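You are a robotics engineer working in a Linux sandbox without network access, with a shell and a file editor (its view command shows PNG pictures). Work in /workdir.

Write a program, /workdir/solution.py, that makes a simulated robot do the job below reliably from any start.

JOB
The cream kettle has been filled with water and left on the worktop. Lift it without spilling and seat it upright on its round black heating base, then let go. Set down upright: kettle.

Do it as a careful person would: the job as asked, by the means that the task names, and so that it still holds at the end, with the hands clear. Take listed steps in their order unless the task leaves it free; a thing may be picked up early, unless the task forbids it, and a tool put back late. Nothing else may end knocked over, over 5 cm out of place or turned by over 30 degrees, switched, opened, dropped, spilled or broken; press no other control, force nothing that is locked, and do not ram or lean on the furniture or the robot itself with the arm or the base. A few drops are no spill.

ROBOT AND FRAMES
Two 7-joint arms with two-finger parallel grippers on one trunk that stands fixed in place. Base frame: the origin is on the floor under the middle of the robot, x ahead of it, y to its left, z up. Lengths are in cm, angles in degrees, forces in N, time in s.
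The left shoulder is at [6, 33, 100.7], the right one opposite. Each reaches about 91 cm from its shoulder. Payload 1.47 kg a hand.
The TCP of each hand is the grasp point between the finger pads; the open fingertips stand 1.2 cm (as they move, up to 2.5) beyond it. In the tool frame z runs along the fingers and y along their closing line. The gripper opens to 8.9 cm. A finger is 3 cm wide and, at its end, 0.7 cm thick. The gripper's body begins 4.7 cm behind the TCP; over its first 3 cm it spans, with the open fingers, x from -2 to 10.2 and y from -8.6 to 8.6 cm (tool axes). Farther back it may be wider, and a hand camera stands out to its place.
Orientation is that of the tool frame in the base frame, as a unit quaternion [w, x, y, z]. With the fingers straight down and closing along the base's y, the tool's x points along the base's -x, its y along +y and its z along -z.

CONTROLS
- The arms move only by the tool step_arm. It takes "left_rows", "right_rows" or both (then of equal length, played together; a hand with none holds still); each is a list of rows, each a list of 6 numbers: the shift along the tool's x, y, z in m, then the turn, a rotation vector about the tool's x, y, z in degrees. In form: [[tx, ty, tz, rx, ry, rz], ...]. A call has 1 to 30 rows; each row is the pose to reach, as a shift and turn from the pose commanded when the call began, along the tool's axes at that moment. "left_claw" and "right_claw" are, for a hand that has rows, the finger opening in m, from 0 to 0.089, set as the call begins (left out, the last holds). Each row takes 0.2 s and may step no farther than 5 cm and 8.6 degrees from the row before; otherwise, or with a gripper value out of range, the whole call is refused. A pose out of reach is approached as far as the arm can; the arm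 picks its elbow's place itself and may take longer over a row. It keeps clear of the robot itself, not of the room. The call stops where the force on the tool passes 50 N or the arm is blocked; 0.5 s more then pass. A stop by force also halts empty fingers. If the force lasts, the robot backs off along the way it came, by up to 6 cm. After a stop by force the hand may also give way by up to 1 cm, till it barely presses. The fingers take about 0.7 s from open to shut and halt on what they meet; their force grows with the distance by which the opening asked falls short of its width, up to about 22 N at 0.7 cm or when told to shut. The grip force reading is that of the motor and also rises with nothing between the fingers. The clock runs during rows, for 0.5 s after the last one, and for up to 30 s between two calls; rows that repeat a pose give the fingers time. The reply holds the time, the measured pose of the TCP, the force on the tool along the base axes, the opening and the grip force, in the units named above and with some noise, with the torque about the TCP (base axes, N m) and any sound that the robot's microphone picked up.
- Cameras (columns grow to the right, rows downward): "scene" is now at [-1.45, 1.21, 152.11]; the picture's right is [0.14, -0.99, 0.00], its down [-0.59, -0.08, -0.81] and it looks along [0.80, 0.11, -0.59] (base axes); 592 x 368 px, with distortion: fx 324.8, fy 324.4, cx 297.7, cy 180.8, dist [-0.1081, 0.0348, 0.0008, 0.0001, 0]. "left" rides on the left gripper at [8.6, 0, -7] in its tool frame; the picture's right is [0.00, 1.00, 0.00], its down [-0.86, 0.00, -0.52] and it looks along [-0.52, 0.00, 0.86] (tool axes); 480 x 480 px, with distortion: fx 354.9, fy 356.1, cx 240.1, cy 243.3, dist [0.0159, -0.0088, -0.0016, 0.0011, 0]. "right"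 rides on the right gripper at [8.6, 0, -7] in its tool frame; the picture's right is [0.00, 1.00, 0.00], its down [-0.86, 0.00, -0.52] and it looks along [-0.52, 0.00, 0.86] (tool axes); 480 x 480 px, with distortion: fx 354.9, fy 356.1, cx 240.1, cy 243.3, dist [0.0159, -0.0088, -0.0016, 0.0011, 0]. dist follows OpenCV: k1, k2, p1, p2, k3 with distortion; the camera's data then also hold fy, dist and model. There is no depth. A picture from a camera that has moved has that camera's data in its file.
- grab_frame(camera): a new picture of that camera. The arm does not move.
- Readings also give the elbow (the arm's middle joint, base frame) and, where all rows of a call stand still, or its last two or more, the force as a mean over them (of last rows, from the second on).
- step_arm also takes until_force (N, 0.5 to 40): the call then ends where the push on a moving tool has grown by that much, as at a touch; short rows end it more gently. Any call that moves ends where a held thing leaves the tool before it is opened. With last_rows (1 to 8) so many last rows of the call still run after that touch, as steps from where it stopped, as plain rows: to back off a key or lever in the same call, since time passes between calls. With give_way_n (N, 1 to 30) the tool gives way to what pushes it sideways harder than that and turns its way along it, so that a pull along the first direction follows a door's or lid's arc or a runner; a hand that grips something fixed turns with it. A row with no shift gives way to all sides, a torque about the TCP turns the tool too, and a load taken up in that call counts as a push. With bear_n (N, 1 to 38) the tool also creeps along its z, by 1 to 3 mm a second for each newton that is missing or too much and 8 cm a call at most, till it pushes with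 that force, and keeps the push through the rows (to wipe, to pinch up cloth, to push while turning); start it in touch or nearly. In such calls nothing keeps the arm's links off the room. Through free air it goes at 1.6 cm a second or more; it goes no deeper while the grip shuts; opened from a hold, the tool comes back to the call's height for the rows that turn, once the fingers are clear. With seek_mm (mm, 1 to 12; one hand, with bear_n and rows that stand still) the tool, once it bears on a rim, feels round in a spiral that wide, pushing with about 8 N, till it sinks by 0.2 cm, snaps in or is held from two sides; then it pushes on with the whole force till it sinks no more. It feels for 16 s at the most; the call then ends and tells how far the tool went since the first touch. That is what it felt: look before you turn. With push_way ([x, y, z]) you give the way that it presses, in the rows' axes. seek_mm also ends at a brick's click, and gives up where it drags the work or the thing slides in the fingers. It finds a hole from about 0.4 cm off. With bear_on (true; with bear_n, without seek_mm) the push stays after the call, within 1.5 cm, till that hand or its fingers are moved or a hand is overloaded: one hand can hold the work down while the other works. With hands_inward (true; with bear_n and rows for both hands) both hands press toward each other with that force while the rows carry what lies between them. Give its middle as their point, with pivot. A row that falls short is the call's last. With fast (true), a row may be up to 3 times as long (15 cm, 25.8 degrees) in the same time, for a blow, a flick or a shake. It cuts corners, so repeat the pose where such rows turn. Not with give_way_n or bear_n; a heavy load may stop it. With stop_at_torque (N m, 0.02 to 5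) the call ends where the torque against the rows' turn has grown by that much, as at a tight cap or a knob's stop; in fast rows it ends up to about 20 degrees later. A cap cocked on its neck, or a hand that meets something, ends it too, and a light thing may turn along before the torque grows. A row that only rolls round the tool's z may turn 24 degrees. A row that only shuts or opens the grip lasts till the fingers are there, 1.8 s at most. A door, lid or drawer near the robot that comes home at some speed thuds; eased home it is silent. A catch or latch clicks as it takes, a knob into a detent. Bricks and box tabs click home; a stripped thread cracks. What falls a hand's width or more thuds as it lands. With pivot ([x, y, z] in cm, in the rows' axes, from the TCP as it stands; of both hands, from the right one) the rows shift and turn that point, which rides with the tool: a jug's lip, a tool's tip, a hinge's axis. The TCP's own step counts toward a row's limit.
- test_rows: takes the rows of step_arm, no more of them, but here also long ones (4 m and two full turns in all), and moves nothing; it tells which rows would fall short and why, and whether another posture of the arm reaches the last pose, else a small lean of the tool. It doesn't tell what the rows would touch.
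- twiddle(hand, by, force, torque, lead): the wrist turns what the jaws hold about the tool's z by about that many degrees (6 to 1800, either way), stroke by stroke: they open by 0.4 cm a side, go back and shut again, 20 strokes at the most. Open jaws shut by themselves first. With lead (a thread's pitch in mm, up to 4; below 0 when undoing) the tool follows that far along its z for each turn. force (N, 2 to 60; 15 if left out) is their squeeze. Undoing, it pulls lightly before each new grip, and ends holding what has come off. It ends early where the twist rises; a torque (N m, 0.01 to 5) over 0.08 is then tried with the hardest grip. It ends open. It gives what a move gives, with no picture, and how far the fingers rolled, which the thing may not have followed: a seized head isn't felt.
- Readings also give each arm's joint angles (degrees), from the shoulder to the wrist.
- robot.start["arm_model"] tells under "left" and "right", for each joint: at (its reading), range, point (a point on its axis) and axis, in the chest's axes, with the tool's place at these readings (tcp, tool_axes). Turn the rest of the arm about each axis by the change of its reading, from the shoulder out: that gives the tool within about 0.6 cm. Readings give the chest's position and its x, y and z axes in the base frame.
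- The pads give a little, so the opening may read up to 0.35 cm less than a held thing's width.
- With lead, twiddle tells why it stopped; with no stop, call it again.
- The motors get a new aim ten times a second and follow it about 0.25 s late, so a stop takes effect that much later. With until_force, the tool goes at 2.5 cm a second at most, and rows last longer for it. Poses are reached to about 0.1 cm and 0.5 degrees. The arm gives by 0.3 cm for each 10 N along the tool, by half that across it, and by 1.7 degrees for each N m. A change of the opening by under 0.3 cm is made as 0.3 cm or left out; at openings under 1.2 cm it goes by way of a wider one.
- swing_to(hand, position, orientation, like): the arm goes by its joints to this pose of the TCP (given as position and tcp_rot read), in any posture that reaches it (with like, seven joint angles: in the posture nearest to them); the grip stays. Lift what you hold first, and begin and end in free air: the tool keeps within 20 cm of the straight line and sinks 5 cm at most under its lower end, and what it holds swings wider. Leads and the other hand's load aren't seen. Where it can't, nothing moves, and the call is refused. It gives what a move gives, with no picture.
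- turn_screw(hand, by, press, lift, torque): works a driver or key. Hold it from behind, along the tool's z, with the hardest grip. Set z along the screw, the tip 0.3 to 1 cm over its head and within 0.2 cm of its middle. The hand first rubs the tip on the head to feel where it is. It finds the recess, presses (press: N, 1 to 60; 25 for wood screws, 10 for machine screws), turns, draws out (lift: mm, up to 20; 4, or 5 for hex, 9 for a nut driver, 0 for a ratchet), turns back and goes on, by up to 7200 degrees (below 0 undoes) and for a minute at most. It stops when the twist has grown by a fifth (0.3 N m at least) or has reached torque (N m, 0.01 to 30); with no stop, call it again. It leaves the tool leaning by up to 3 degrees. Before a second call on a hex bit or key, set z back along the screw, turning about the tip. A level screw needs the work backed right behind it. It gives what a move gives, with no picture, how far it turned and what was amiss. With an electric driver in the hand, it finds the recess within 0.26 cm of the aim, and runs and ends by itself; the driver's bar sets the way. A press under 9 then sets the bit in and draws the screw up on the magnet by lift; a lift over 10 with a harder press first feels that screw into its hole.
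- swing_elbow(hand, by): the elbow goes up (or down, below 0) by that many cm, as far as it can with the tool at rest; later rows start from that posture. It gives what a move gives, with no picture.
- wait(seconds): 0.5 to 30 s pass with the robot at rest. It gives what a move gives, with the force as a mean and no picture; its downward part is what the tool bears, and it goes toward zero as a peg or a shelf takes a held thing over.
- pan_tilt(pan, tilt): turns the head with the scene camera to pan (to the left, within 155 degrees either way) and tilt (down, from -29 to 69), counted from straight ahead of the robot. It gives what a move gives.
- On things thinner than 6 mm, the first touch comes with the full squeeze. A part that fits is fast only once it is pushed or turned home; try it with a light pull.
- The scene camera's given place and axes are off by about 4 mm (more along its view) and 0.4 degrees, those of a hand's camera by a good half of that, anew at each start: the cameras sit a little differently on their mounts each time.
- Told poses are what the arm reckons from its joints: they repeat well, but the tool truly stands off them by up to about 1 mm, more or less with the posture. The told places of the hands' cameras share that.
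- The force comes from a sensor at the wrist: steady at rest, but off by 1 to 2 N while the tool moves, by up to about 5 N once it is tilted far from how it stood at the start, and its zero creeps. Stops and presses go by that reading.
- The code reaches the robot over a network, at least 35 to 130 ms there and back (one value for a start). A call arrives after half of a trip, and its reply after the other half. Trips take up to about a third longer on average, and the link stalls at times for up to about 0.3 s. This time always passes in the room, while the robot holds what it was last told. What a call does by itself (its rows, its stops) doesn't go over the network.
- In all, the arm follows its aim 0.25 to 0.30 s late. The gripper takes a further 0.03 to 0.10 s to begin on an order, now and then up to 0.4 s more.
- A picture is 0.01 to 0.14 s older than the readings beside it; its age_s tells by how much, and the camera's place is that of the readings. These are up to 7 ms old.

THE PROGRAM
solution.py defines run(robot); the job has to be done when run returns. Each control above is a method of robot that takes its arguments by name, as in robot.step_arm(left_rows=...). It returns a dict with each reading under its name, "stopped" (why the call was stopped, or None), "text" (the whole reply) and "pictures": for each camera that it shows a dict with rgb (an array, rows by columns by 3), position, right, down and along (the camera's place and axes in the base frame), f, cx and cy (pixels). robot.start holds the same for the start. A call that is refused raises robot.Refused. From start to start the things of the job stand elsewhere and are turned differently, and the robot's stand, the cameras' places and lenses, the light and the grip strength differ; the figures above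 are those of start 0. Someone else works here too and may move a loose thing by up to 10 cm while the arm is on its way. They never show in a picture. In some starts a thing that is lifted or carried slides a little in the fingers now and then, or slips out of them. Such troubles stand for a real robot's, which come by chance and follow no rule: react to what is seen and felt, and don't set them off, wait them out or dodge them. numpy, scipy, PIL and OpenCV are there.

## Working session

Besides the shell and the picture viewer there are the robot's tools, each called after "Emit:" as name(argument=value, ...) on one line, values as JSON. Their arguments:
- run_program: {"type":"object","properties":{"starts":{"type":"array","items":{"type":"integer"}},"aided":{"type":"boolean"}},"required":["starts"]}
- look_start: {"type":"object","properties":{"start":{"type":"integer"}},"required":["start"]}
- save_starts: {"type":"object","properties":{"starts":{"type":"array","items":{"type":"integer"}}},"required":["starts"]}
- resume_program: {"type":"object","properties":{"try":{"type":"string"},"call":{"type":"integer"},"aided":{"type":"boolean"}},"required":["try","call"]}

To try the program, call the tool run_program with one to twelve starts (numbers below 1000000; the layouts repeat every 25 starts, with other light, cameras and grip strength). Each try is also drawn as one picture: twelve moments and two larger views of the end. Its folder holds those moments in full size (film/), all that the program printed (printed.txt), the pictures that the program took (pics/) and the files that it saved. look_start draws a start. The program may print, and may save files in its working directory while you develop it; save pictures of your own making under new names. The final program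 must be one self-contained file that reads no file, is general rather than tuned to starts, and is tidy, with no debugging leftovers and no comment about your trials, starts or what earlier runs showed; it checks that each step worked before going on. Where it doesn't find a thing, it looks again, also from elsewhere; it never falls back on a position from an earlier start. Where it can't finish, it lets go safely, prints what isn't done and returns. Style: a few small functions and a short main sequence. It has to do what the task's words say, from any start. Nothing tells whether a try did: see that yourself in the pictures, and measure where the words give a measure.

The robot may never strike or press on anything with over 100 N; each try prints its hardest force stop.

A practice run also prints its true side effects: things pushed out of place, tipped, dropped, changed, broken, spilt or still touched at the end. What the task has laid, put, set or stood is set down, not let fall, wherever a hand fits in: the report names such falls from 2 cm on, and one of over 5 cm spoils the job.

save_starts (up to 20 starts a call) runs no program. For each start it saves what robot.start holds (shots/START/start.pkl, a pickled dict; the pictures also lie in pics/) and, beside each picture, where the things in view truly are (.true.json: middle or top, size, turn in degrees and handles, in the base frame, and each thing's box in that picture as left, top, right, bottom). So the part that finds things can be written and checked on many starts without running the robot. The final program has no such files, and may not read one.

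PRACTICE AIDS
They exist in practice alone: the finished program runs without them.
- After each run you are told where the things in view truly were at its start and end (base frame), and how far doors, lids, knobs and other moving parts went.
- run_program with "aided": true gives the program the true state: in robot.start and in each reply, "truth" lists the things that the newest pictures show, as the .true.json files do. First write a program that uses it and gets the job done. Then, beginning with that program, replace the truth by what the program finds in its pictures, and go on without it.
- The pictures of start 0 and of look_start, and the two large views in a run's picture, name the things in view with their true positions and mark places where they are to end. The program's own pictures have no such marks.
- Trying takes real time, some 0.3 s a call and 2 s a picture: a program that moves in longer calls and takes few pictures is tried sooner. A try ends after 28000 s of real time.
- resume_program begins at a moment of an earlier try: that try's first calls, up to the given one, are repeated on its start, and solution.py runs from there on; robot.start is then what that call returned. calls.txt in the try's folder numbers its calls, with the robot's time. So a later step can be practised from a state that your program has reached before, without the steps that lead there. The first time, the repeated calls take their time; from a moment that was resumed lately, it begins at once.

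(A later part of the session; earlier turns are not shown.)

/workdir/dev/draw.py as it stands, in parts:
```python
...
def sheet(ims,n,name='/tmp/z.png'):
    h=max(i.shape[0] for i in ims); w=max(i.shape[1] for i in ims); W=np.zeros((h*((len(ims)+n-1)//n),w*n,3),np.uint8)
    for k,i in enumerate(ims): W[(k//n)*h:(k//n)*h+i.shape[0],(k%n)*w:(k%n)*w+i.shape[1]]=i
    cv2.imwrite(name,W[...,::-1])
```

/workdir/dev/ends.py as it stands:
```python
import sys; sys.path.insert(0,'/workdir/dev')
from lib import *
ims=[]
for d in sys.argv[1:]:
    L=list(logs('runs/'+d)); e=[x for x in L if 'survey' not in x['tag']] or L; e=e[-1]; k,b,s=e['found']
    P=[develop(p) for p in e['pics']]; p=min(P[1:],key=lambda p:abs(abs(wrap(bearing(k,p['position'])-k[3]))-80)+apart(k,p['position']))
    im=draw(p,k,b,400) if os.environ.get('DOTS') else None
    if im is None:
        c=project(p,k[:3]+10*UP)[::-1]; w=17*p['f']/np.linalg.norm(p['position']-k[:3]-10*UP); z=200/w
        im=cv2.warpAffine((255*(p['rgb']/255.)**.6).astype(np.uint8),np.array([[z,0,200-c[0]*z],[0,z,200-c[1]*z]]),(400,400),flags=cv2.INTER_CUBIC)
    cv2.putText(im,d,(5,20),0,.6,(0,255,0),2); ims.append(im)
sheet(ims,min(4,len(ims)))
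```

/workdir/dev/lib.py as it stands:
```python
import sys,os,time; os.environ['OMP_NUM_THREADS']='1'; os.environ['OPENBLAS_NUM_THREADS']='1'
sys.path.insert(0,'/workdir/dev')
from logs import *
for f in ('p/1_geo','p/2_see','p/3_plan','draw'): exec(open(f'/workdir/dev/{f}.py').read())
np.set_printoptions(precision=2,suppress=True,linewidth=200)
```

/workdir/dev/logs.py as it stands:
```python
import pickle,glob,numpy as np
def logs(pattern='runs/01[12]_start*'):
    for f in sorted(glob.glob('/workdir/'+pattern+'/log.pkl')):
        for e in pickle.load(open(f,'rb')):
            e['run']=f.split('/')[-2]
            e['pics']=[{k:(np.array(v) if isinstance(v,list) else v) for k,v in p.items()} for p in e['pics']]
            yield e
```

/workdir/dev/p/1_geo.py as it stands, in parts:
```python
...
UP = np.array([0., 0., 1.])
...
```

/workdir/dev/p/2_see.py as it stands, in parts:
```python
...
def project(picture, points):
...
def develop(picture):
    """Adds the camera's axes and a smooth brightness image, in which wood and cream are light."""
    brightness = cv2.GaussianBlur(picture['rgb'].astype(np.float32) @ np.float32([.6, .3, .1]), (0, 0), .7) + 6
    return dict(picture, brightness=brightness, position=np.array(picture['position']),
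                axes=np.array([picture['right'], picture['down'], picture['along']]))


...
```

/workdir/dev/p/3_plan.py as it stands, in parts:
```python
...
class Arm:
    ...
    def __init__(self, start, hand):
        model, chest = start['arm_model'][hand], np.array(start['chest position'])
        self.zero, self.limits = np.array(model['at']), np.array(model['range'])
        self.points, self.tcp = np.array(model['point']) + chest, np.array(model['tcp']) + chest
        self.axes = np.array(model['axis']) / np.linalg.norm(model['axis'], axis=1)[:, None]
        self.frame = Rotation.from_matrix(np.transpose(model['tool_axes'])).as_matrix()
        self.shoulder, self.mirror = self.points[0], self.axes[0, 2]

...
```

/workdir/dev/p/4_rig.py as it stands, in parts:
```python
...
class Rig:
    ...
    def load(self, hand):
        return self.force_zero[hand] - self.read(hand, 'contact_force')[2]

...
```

Emit:
run_program(starts=[79,86,91,75,76,77,85,87,89,90,93,81])

```text
start 79: the program ran to its end; ended at 106 s after 58 calls; force stops 0; side effects: none; picture: runs/019_start79/film.png
truly, at the start (base frame, cm): kettle middle [63.0, 14.3, 100.8], turned -160.0 degrees; kettle base middle [87.7, -16.7, 92.1], turned -84.0 degrees; kettle lid middle [65.7, 15.2, 110.9], turned to -0.0 degrees (shut 0.0, open 82.0); kettle switch middle [57.5, 22.6, 93.2], turned to -0.0 degrees (shut 0.0, open 14.0)
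truly, at the end (base frame, cm): kettle middle [85.4, -18.5, 102.4], turned -149.0 degrees; kettle base middle [87.7, -16.7, 92.1], turned -84.0 degrees; kettle lid middle [87.8, -17.1, 112.5], turned to -0.0 degrees (shut 0.0, open 82.0); kettle switch middle [78.3, -11.4, 94.8], turned to 0.0 degrees (shut 0.0, open 14.0); folded tea towel middle [93.0, 28.0, 91.8], turned -84.0 degrees
truly, parts that move: kettle lid turns from 0 (shut) to 82 (open) degrees: -0 at the start, -0 to -0 on the way, -0 at the end; kettle switch turns from 0 (shut) to 14 (open) degrees: -0 at the start, -0 to -0 on the way, 0 at the end
Done: the kettle stands on its base.

start 86: the program ran to its end; ended at 106 s after 59 calls; force stops 0; side effects: none; picture: runs/019_start86/film.png
truly, at the start (base frame, cm): kettle middle [62.3, 14.8, 100.8], turned -47.0 degrees; kettle base middle [98.1, -0.4, 92.1], turned -88.0 degrees
truly, at the end (base frame, cm): kettle middle [96.0, -1.8, 102.4], turned -149.0 degrees; kettle base middle [98.2, -0.4, 92.1], turned -88.0 degrees; folded tea towel middle [88.0, 28.0, 91.8], turned -84.0 degrees; kettle switch middle [88.9, 5.2, 94.8], turned to 0.0 degrees (shut 0.0, open 14.0); washing-up liquid middle [99.0, 43.0, 102.2], turned -75.0 degrees; kettle lid middle [98.4, -0.4, 112.5], turned to -0.0 degrees (shut 0.0, open 82.0); kettle base plug middle [107.8, 10.0, 107.0], turned -90.0 degrees
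truly, parts that move: kettle lid turns from 0 (shut) to 82 (open) degrees: -0 at the start, -0 to -0 on the way, -0 at the end; kettle switch turns from 0 (shut) to 14 (open) degrees: -0 at the start, -0 to -0 on the way, 0 at the end
Done: the kettle stands on its base.

start 91: the program ran to its end; ended at 96 s after 54 calls; force stops 0; side effects: none; picture: runs/019_start91/film.png
truly, at the start (base frame, cm): kettle middle [57.8, 25.5, 100.8], turned -119.0 degrees; kettle base middle [98.2, -0.4, 92.1], turned 162.0 degrees
truly, at the end (base frame, cm): kettle middle [94.9, -1.7, 102.8], turned -149.0 degrees; kettle base middle [98.2, -0.4, 92.1], turned 162.0 degrees; folded tea towel middle [88.0, 28.0, 91.8], turned -84.0 degrees; kettle lid middle [96.5, -0.1, 113.0], turned to -0.0 degrees (shut 0.0, open 82.0); kettle switch middle [88.5, 5.1, 94.5], turned to 0.0 degrees (shut 0.0, open 14.0); washing-up liquid middle [99.0, 43.0, 102.2], turned -75.0 degrees; kettle base plug middle [107.8, 10.0, 107.0], turned -90.0 degrees
truly, parts that move: kettle lid turns from 0 (shut) to 82 (open) degrees: -0 at the start, -0 to -0 on the way, -0 at the end; kettle switch turns from 0 (shut) to 14 (open) degrees: -0 at the start, -0 to -0 on the way, 0 at the end
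Setback: the kettle is not in sight.
Done: the kettle stands on its base.

start 75: the program ran to its end; ended at 69 s after 43 calls; force stops 0; side effects: none; picture: runs/019_start75/film.png
truly, at the start (base frame, cm): kettle middle [62.5, 33.0, 100.8], turned -117.0 degrees; kettle base middle [98.8, 0.8, 92.1], turned -85.0 degrees
truly, at the end (base frame, cm): kettle middle [95.9, -0.9, 103.1], turned -150.0 degrees; kettle base middle [98.8, 0.8, 92.1], turned -85.0 degrees; folded tea towel middle [88.0, 28.0, 91.8], turned -84.0 degrees; kettle switch middle [88.9, 6.2, 95.5], turned to 0.0 degrees (shut 0.0, open 14.0); washing-up liquid middle [99.0, 43.0, 102.2], turned -75.0 degrees; kettle lid middle [98.3, 0.4, 113.2], turned to -0.0 degrees (shut 0.0, open 82.0); kettle base cord middle [97.1, 8.6, 97.7]; kettle base plug middle [107.8, 10.0, 107.0], turned -90.0 degrees
truly, parts that move: kettle lid turns from 0 (shut) to 82 (open) degrees: -0 at the start, -0 to -0 on the way, -0 at the end; kettle switch turns from 0 (shut) to 14 (open) degrees: -0 at the start, -0 to -0 on the way, 0 at the end
Done: the kettle stands on its base.

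start 76: the program ran to its end; ended at 106 s after 60 calls; force stops 0; side effects: none; picture: runs/019_start76/film.png
truly, at the start (base frame, cm): kettle middle [63.3, 28.6, 100.8], turned -67.0 degrees; kettle base middle [96.6, -6.3, 92.7], turned 143.0 degrees
truly, at the end (base frame, cm): kettle middle [94.6, -8.6, 103.0], turned -154.0 degrees; kettle base middle [96.5, -6.4, 92.8], turned 142.0 degrees; folded tea towel middle [88.0, 23.0, 91.8], turned -84.0 degrees; kettle switch middle [88.0, -0.5, 96.1], turned to 0.0 degrees (shut 0.0, open 14.0); washing-up liquid middle [99.0, 38.0, 102.2], turned -75.0 degrees; kettle lid middle [97.5, -8.1, 113.0], turned to -0.0 degrees (shut 0.0, open 82.0); kettle base plug middle [107.8, 5.0, 107.0], turned -90.0 degrees
truly, parts that move: kettle lid turns from 0 (shut) to 82 (open) degrees: -0 at the start, -0 to -0 on the way, -0 at the end; kettle switch turns from 0 (shut) to 14 (open) degrees: -0 at the start, -0 to -0 on the way, 0 at the end
Done: the kettle stands on its base.

start 77: the program ran to its end; ended at 107 s after 59 calls; force stops 0; side effects: none; picture: runs/019_start77/film.png
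truly, at the start (base frame, cm): kettle middle [65.6, 31.7, 100.8], turned 78.0 degrees; kettle base middle [98.2, -0.4, 92.1], turned 162.0 degrees; kettle lid middle [65.0, 28.9, 110.9], turned to -0.0 degrees (shut 0.0, open 82.0)
truly, at the end (base frame, cm): kettle middle [94.8, 1.5, 102.7], turned 148.0 degrees; kettle base middle [98.4, -0.8, 92.1], turned 164.0 degrees; kettle lid middle [96.3, 0.2, 113.0], turned to -0.0 degrees (shut 0.0, open 82.0); folded tea towel middle [88.0, 28.0, 91.8], turned -84.0 degrees
truly, parts that move: kettle lid turns from 0 (shut) to 82 (open) degrees: -0 at the start, -0 to -0 on the way, -0 at the end; kettle switch turns from 0 (shut) to 14 (open) degrees: -0 at the start, -0 to -0 on the way, 0 at the end
Done: the kettle stands on its base.

start 85: the program ran to its end; ended at 105 s after 58 calls; force stops 0; side effects: none; picture: runs/019_start85/film.png
truly, at the start (base frame, cm): kettle middle [59.3, 21.0, 100.8], turned -175.0 degrees; kettle base middle [98.2, 4.6, 92.1], turned 41.0 degrees; kettle lid middle [62.1, 21.2, 110.9], turned to -0.0 degrees (shut 0.0, open 82.0); kettle switch middle [56.0, 30.4, 93.2], turned to -0.0 degrees (shut 0.0, open 14.0)
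truly, at the end (base frame, cm): kettle middle [95.6, 6.2, 102.4], turned 151.0 degrees; kettle base middle [98.2, 4.6, 92.1], turned 41.0 degrees; kettle lid middle [98.0, 4.8, 112.5], turned to -0.0 degrees (shut 0.0, open 82.0); kettle base cord middle [96.6, 15.5, 97.1]
truly, parts that move: kettle lid turns from 0 (shut) to 82 (open) degrees: -0 at the start, -0 to -0 on the way, -0 at the end; kettle switch turns from 0 (shut) to 14 (open) degrees: -0 at the start, -0 to -0 on the way, 0 at the end
Done: the kettle stands on its base.

start 87: the program ran to its end; ended at 68 s after 43 calls; force stops 0; side effects: none; picture: runs/019_start87/film.png
truly, at the start (base frame, cm): kettle middle [59.1, 23.6, 100.8], turned -116.0 degrees; kettle base middle [98.2, -0.4, 92.1], turned -133.0 degrees; kettle lid middle [60.4, 26.1, 110.9], turned to -0.0 degrees (shut 0.0, open 82.0); kettle switch middle [49.4, 25.7, 93.2], turned to -0.0 degrees (shut 0.0, open 14.0)
truly, at the end (base frame, cm): kettle middle [95.7, -2.1, 102.4], turned -149.0 degrees; kettle base middle [98.2, -0.4, 92.1], turned -133.0 degrees; folded tea towel middle [88.0, 28.0, 91.8], turned -84.0 degrees; kettle switch middle [88.7, 5.0, 94.8], turned to 0.0 degrees (shut 0.0, open 14.0); washing-up liquid middle [99.0, 43.0, 102.2], turned -75.0 degrees; kettle lid middle [98.2, -0.7, 112.5], turned to -0.0 degrees (shut 0.0, open 82.0); kettle base plug middle [107.8, 10.0, 107.0], turned -90.0 degrees
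truly, parts that move: kettle lid turns from 0 (shut) to 82 (open) degrees: -0 at the start, -0 to -0 on the way, -0 at the end; kettle switch turns from 0 (shut) to 14 (open) degrees: -0 at the start, -0 to -0 on the way, 0 at the end
Done: the kettle stands on its base.

start 89: the program ran to its end; ended at 105 s after 58 calls; force stops 0; side effects: none; picture: runs/019_start89/film.png
truly, at the start (base frame, cm): kettle middle [59.0, 29.9, 100.8], turned 58.0 degrees; kettle base middle [98.2, 4.6, 92.1], turned -64.0 degrees; kettle lid middle [57.4, 27.5, 110.9], turned to -0.0 degrees (shut 0.0, open 82.0)
truly, at the end (base frame, cm): kettle middle [95.7, 6.1, 102.4], turned 151.0 degrees; kettle base middle [98.2, 4.6, 92.1], turned -63.0 degrees; kettle lid middle [98.1, 4.7, 112.5], turned to -0.0 degrees (shut 0.0, open 82.0)
truly, parts that move: kettle lid turns from 0 (shut) to 82 (open) degrees: -0 at the start, -0 to -0 on the way, -0 at the end; kettle switch turns from 0 (shut) to 14 (open) degrees: -0 at the start, -0 to -0 on the way, 0 at the end
Done: the kettle stands on its base.

start 90: the program ran to its end; ended at 111 s after 60 calls; force stops 0; side effects: none; picture: runs/019_start90/film.png
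truly, at the start (base frame, cm): kettle middle [57.2, 35.8, 100.8], turned -145.0 degrees; kettle base middle [98.2, 4.6, 92.1], turned 32.0 degrees; kettle lid middle [59.5, 37.4, 110.9], turned to -0.0 degrees (shut 0.0, open 82.0); kettle switch middle [49.7, 42.3, 93.2], turned to -0.0 degrees (shut 0.0, open 14.0)
truly, at the end (base frame, cm): kettle middle [95.6, 6.1, 102.4], turned 150.0 degrees; kettle base middle [98.2, 4.6, 92.1], turned 32.0 degrees; kettle lid middle [98.0, 4.7, 112.5], turned to -0.0 degrees (shut 0.0, open 82.0); kettle base cord middle [97.3, 16.7, 96.7]
truly, parts that move: kettle lid turns from 0 (shut) to 82 (open) degrees: -0 at the start, -0 to -0 on the way, -0 at the end; kettle switch turns from 0 (shut) to 14 (open) degrees: -0 at the start, -0 to -0 on the way, 0 at the end
Done: the kettle stands on its base.

start 93: the program ran to its end; ended at 101 s after 59 calls; force stops 0; side effects: none; picture: runs/019_start93/film.png
truly, at the start (base frame, cm): kettle middle [58.3, 13.8, 100.8], turned -66.0 degrees; kettle base middle [98.2, -5.4, 92.1], turned -124.0 degrees; kettle lid middle [57.2, 16.4, 110.9], turned to -0.0 degrees (shut 0.0, open 82.0); kettle switch middle [50.5, 7.7, 93.2], turned to -0.0 degrees (shut 0.0, open 14.0)
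truly, at the end (base frame, cm): kettle middle [95.5, -7.0, 102.4], turned -151.0 degrees; kettle base middle [98.2, -5.4, 92.1], turned -124.0 degrees; folded tea towel middle [88.0, 23.0, 91.8], turned -84.0 degrees; washing-up liquid middle [99.0, 38.0, 102.2], turned -75.0 degrees; kettle switch middle [88.7, 0.4, 94.8], turned to 0.0 degrees (shut 0.0, open 14.0); kettle lid middle [97.9, -5.7, 112.5], turned to -0.0 degrees (shut 0.0, open 82.0); kettle base plug middle [107.8, 5.0, 107.0], turned -90.0 degrees
truly, parts that move: kettle lid turns from 0 (shut) to 82 (open) degrees: -0 at the start, -0 to -0 on the way, -0 at the end; kettle switch turns from 0 (shut) to 14 (open) degrees: -0 at the start, -0 to -0 on the way, 0 at the end
Done: the kettle stands on its base.

start 81: the program ran to its end; ended at 114 s after 59 calls; force stops 0; side effects: none; picture: runs/019_start81/film.png
truly, at the start (base frame, cm): kettle middle [61.8, 8.9, 100.8], turned 18.0 degrees; kettle base middle [89.8, -17.2, 92.1], turned -102.0 degrees; kettle lid middle [59.1, 8.2, 110.9], turned to -0.0 degrees (shut 0.0, open 82.0); kettle switch middle [67.0, 0.5, 93.2], turned to -0.0 degrees (shut 0.0, open 14.0)
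truly, at the end (base frame, cm): kettle middle [87.4, -18.8, 102.4], turned -150.0 degrees; kettle base middle [89.8, -17.2, 92.1], turned -102.0 degrees; kettle lid middle [89.9, -17.4, 112.5], turned to -0.0 degrees (shut 0.0, open 82.0); folded tea towel middle [88.0, 28.0, 91.8], turned -84.0 degrees; kettle switch middle [80.5, -11.7, 94.8], turned to 0.0 degrees (shut 0.0, open 14.0); kettle base plug middle [107.8, 10.0, 107.0], turned -90.0 degrees
truly, parts that move: kettle lid turns from 0 (shut) to 82 (open) degrees: -0 at the start, -0 to -0 on the way, -0 at the end; kettle switch turns from 0 (shut) to 14 (open) degrees: -0 at the start, -0 to -0 on the way, 0 at the end
Done: the kettle stands on its base.
```

```bash
cd /workdir; python3 dev/brief.py 019; grep -B14 -A12 FAILED runs/019_start91/trace.txt | cut -c1-230; python3 dev/ends.py $(cd runs; ls -d 019*)
```

```text
019_start75 L0 68.5s gap 1.23-1.23 | S k(64,36,243) b(99,1)[0.9, 1.0] P0.61r12 !!STOP fetch/carry/shift/movestopped in row 7 (right hand): the arm was blocked; the comm seat[-0.26, -0.14, 2.25] t0 END[-0.25, -0.22, 2.26] t0
019_start76 L1 106.1s gap 1.28-1.32 | S k(62,32,293) b(96,-6)[0.91, 1.0] P-infr20 Tl-30 S k(60,32,275) b(96,-6)[0.92, 1.0] P0.96r12 seat[0.49, -0.16, 1.9] t0 END[0.31, -0.25, 1.76] t4
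019_start77 L2 106.6s gap 1.27-1.51 | S k(65,29,78) b(98,-0)[0.84, 1.0] P-infr20 Tl45 S k(64,29,116) b(98,-0)[0.83, 1.0] P0.74l-12 seat[-0.29, 0.52, 2.23] t2 END[-0.3, 0.38, 2.21] t5
019_start79 L4 105.8s gap 1.31-1.31 | S k(66,16,200) b(88,-16)[0.89, 0.92] P-40.50l-7 Tl60 S k(65,15,266) b(88,-16)[0.89, 0.92] P0.97r20 seat[0.15, -0.14, 1.62] t0 END[0.18, -0.2, 1.65] t0
019_start81 L6 114.1s gap 1.29-1.29 | S k(59,8,17) b(90,-18)[0.82, 0.93] P-infr20 Tl-105 S k(57,7,285) b(90,-18)[0.86, 0.93] P0.97r20 seat[0.17, 0.01, 1.6] t0 END[0.16, -0.09, 1.62] t0
019_start85 L10 104.7s gap 1.28-1.28 | S k(62,22,186) b(98,5)[0.92, 0.98] P-infl-7 Tl-60 S k(62,22,123) b(98,5)[0.96, 0.98] P0.79l-12 seat[0.01, 0.01, 1.59] t0 END[-0.05, 0.06, 1.57] t0
019_start86 L11 105.5s gap 1.22-1.22 | S k(60,17,312) b(98,-0)[0.89, 0.98] P-infr20 Tl-45 S k(58,17,283) b(98,-0)[0.86, 0.98] P0.68r12 !!STOP fetch/carry/shift/movestopped in row 8 (right hand): the arm was blocked; the comm seat[0.37, 0.22, 1.47] t1 END[0.43, 0.14, 1.47] t0
019_start87 L12 67.8s gap 1.29-1.33 | S k(60,26,244) b(98,-0)[0.89, 1.0] P0.70r12 !!STOP fetch/carry/shift/movestopped in row 7 (right hand): the arm was blocked; the comm seat[0.05, -0.01, 1.69] t0 END[0.08, -0.1, 1.69] t0
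019_start89 L14 104.3s gap 1.27-1.27 | S k(57,27,58) b(98,5)[0.91, 0.98] P-infl-7 Tl60 S k(56,27,106) b(98,5)[0.84, 1.0] P0.82l-12 seat[0.08, -0.21, 1.69] t1 END[0.08, -0.09, 1.62] t0
019_start90 L15 110.3s gap 1.28-1.28 | S k(60,38,215) b(98,4)[0.89, 0.98] P-101.82l-7 Tl-90 S k(60,38,122) b(98,4)[0.87, 0.98] P0.81l-12 seat[0.07, -0.21, 1.69] t1 END[0.02, -0.11, 1.6] t1
019_start91 L16 95.5s gap 1.28-1.28 | S k(59,28,240) b(98,-0)[0.91, 1.0] P0.49r12 Tl15 !!FAILED the kettle is not in sight S k(59,28,240) b(98,-0)[0.9, 1.0] P0.50r12 seat[0.22, 0.09, 2.14] t1 END[0.2, 0.01, 2.11] t5
019_start93 L18 100.8s gap 1.27-1.27 | S k(57,16,294) b(98,-5)[0.89, 1.0] P-infr20 Tl-30 S k(55,16,281) b(98,-5)[0.88, 1.0] P0.83r12 seat[0.1, 0.02, 1.62] t1 END[-0.05, -0.08, 1.54] t0
1.8 survey/rise/shift/move left p=[25.6, 58.3, 129.9] hd=-90 F=[0.3, 0.4, -0.4] load=0.4 gap=8.89 q=[-34, -13, -13, 72, -3, 121, 131] fk=0.05 
3.0 survey/rise/shift/move right p=[26.2, -12.2, 130.0] hd=0 F=[0.1, 0.0, -0.1] load=0.1 gap=8.89 q=[38, -18, 5, 76, 2, 121, -136] fk=0.04 
8.4 survey/swing left p=[40.0, 58.0, 128.0] hd=-51 F=[0.3, 0.3, 0.5] load=-0.5 gap=8.89 q=[-37, 3, -36, 95, 77, 122, -104] fk=0.04 
10.9 survey/swing right p=[40.0, -38.1, 128.0] hd=51 F=[-0.3, 0.7, 0.9] load=-0.9 gap=8.89 q=[-48, -34, -5, 129, 78, 102, -98] fk=0.07 
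   SEE survey/locate k [59.3, 28.1, 91.0, 240.5, 0.0, -0.1] b [98.1, -0.3, 90.9] sup [0.91, 1.0] off [-38.86, 28.48, 0.07]
   PLAN (np.float64(0.4938162523226691), 'right', np.int64(12))
   TURN ('left', np.int64(15))
23.4 turn_handle/swing left p=[49.5, 20.0, 127.3] hd=-5 F=[0.0, 0.4, 0.7] load=-0.7 gap=8.89 q=[-29, -26, 33, 97, 14, 74, -112] fk=0.06 
25.2 turn_handle/move left p=[50.4, 20.0, 116.3] hd=-5 F=[0.0, 0.4, 0.4] load=-0.4 gap=6.01 q=[-26, -31, 34, 119, 18, 58, -114] fk=0.04 
   SEE turn_handle/confirm/locate k [49.2, 37.3, 91.0, 19.5, 0.0, -0.0] b [97.8, -0.5, 90.9] sup [0.24, 0.92] off [-48.64, 37.74, 0.09]
   FAILED the kettle is not in sight
29.1 survey/rise/shift/move left p=[41.6, 22.6, 129.9] hd=-5 F=[0.0, 0.5, 0.3] load=-0.3 gap=6.01 q=[-24, -37, 22, 101, 17, 84, -116] fk=0.04 
32.0 survey/swing left p=[40.1, 57.9, 128.0] hd=-51 F=[0.0, 0.5, 1.1] load=-1.1 gap=6.01 q=[-79, 2, 8, 95, 76, 120, -103] fk=0.03 
   SEE survey/locate k [59.3, 28.1, 91.0, 240.5, 0.0, -0.1] b [98.1, -0.3, 90.9] sup [0.9, 1.0] off [-38.85, 28.47, 0.06]
   PLAN (np.float64(0.5018798625402772), 'right', np.int64(12))
38.9 fetch/swing right p=[49.1, 10.3, 127.0] hd=60 F=[-0.2, 0.6, 0.8] load=-0.8 gap=8.89 q=[76, -11, -30, 112, 138, 23, -145] fk=0.04 
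   SEE fetch/confirm/locate k [59.2, 28.1, 91.0, 240.7, 0.1, -0.2] b [98.0, -0.4, 90.9] sup [0.89, 1.0] off [-38.89, 28.51, 0.06]
42.3 fetch/grip right p=[49.1, 10.2, 127.0] hd=60 F=[-0.3, 0.4, 0.9] load=-0.9 gap=6.01 q=[76, -11, -30, 112, 138, 23, -144] fk=0.07 
51.3 fetch/move right p=[50.5, 12.6, 106.0] hd=60 F=[-0.2, 0.4, 1.1] load=-1.1 gap=6.01 q=[69, 8, -30, 127, 154, 55, -158] fk=0.06 
   SEE fetch/confirm/locate k [59.2, 28.1, 91.0, 240.6, -0.1, -0.0] b [98.0, -0.3, 90.9] sup [0.9, 1.0] off [-38.81, 28.38, 0.05]
56.4 fetch/hook/move right p=[53.9, 19.0, 106.0] hd=61 F=[-0.3, 0.4, 0.8] load=0.3 gap=6.01 q=[71, 22, -31, 112, 158, 53, -153] fk=0.06 
59.1 fetch/hook/move right p=[54.8, 20.5, 106.0] hd=61 F=[-0.4, 0.4, 1.0] load=0.1 gap=6.01 q=[71, 24, -30, 108, 159, 51, -152] fk=0.10 stopped in row 11 (right hand): the force on the tool changed by as mu
60.0 fetch/hook/shift/move right p=[54.7, 20.3, 106.0] hd=61 F=[-0.4, 0.6, 0.9] load=0.2 gap=6.01 q=[71, 24, -30, 108, 159, 52, -152] fk=0.07 
```

View /tmp/z.png

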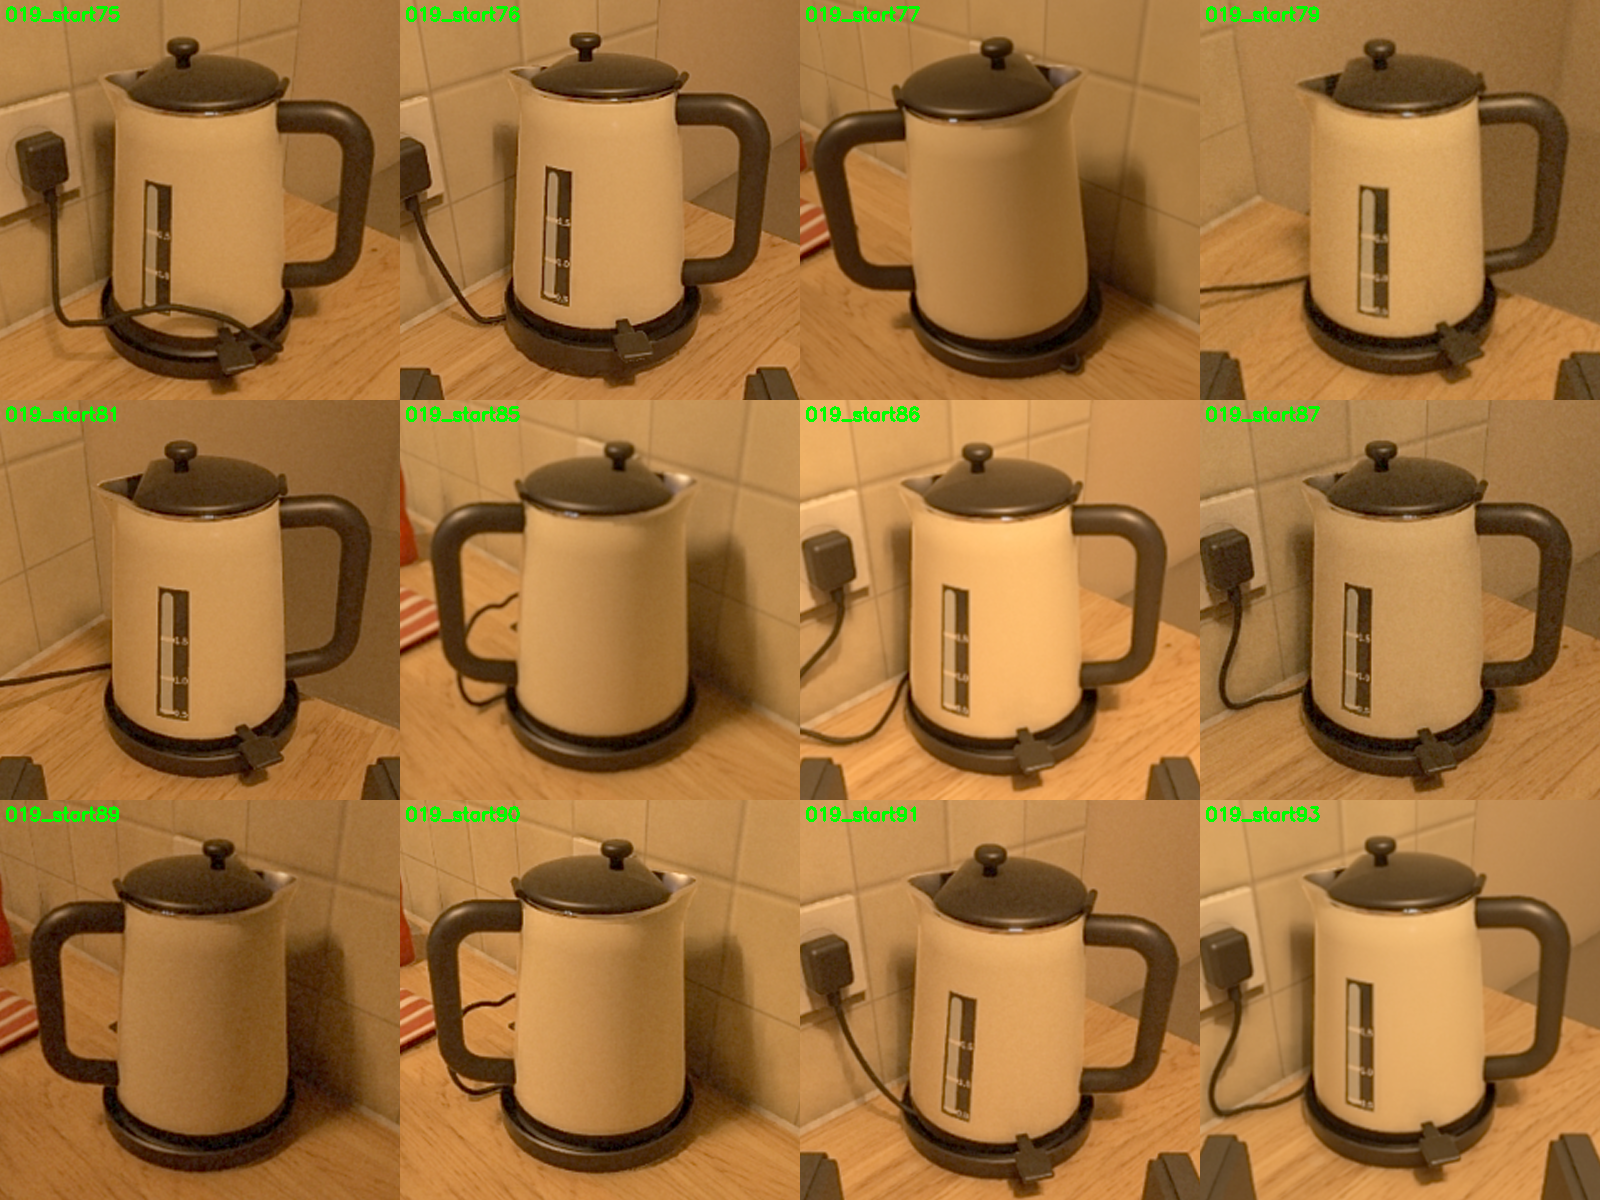

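```bash
cd /workdir; cat > /tmp/t.py <<'E'
import sys; sys.path.insert(0,'/workdir/dev')
from lib import *
ims=[]
for d in ['019_start77','019_start91','019_start75']:
    L=list(logs('runs/'+d))
    for e,i in ((L[0],1),(L[0],2),([x for x in L if 'watch' in x['tag']][-1],0)):
        k,b,s=e['found']; p=develop(e['pics'][i])
        c=project(p,b[:3]+4*UP)[::-1]; w=17*p['f']/np.linalg.norm(p['position']-b[:3]); z=250/w
        im=cv2.warpAffine((255*(p['rgb']/255.)**.5).astype(np.uint8),np.array([[z,0,250-c[0]*z],[0,z,250-c[1]*z]]),(500,500),flags=cv2.INTER_CUBIC)
        cv2.putText(im,d+' '+e['tag'],(5,20),0,.5,(0,255,0),1); ims.append(im)
sheet(ims,3)
E
python3 /tmp/t.py; python3 - <<'E'
import json
for s in (2,16,0,1):
    for t in json.load(open(f'/workdir/shots/{s}/pics/000_scene.true.json'))if False else []: pass
import glob
for s in (2,16,0,1):
    for f in glob.glob(f'/workdir/shots/{s}/**/*.true.json',recursive=True):
        d=json.load(open(f)); d=d if isinstance(d,list) else d.get('things',d)
        for t in d:
            if 'base' in t['name']: print(s,f[-22:],t)
E
```

```text
2 cs/000_scene.true.json {'name': 'kettle base', 'centre': [98.2, -0.4, 92.1], 'size': [17.9, 17.9, 2.3], 'yaw': 162.0, 'tilt': 0, 'foot_top_z': [91.0, 93.3], 'box': [280, 183, 306, 206]}
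2 cs/000_right.true.json {'name': 'kettle base', 'centre': [98.2, -0.4, 92.1], 'size': [17.9, 17.9, 2.3], 'yaw': 162.0, 'tilt': 0, 'foot_top_z': [91.0, 93.3], 'box': [221, 423, 334, 485]}
2 ics/000_left.true.json {'name': 'kettle base', 'centre': [98.2, -0.4, 92.1], 'size': [17.9, 17.9, 2.3], 'yaw': 162.0, 'tilt': 0, 'foot_top_z': [91.0, 93.3]}
16 cs/000_scene.true.json {'name': 'kettle base', 'centre': [98.2, -0.4, 92.1], 'size': [17.9, 17.9, 2.3], 'yaw': 162.0, 'tilt': 0, 'foot_top_z': [91.0, 93.3], 'box': [307, 108, 346, 132]}
16 cs/000_right.true.json {'name': 'kettle base', 'centre': [98.2, -0.4, 92.1], 'size': [17.9, 17.9, 2.3], 'yaw': 162.0, 'tilt': 0, 'foot_top_z': [91.0, 93.3], 'box': [231, 433, 321, 485]}
16 ics/000_left.true.json {'name': 'kettle base', 'centre': [98.2, -0.4, 92.1], 'size': [17.9, 17.9, 2.3], 'yaw': 162.0, 'tilt': 0, 'foot_top_z': [91.0, 93.3], 'box': [93, 415, 186, 475]}
0 cs/000_scene.true.json {'name': 'kettle base', 'centre': [98.8, 0.8, 92.1], 'size': [17.9, 17.9, 2.3], 'yaw': -85.0, 'tilt': 180, 'foot_top_z': [91.0, 93.3], 'box': [312, 136, 361, 168]}
0 cs/000_right.true.json {'name': 'kettle base', 'centre': [98.8, 0.8, 92.1], 'size': [17.9, 17.9, 2.3], 'yaw': -85.0, 'tilt': 180, 'foot_top_z': [91.0, 93.3], 'box': [247, 427, 336, 484]}
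0 ics/000_left.true.json {'name': 'kettle base', 'centre': [98.8, 0.8, 92.1], 'size': [17.9, 17.9, 2.3], 'yaw': -85.0, 'tilt': 180, 'foot_top_z': [91.0, 93.3]}
1 cs/000_scene.true.json {'name': 'kettle base', 'centre': [96.8, -6.2, 92.7], 'size': [17.9, 17.9, 2.3], 'yaw': 141.0, 'tilt': 4, 'foot_top_z': [90.8, 94.5], 'box': [373, 121, 413, 148]}
1 cs/000_right.true.json {'name': 'kettle base', 'centre': [96.8, -6.2, 92.7], 'size': [17.9, 17.9, 2.3], 'yaw': 141.0, 'tilt': 4, 'foot_top_z': [90.8, 94.5], 'box': [201, 437, 304, 485]}
1 ics/000_left.true.json {'name': 'kettle base', 'centre': [96.8, -6.2, 92.7], 'size': [17.9, 17.9, 2.3], 'yaw': 141.0, 'tilt': 4, 'foot_top_z': [90.8, 94.5], 'box': [74, 420, 153, 475]}
```

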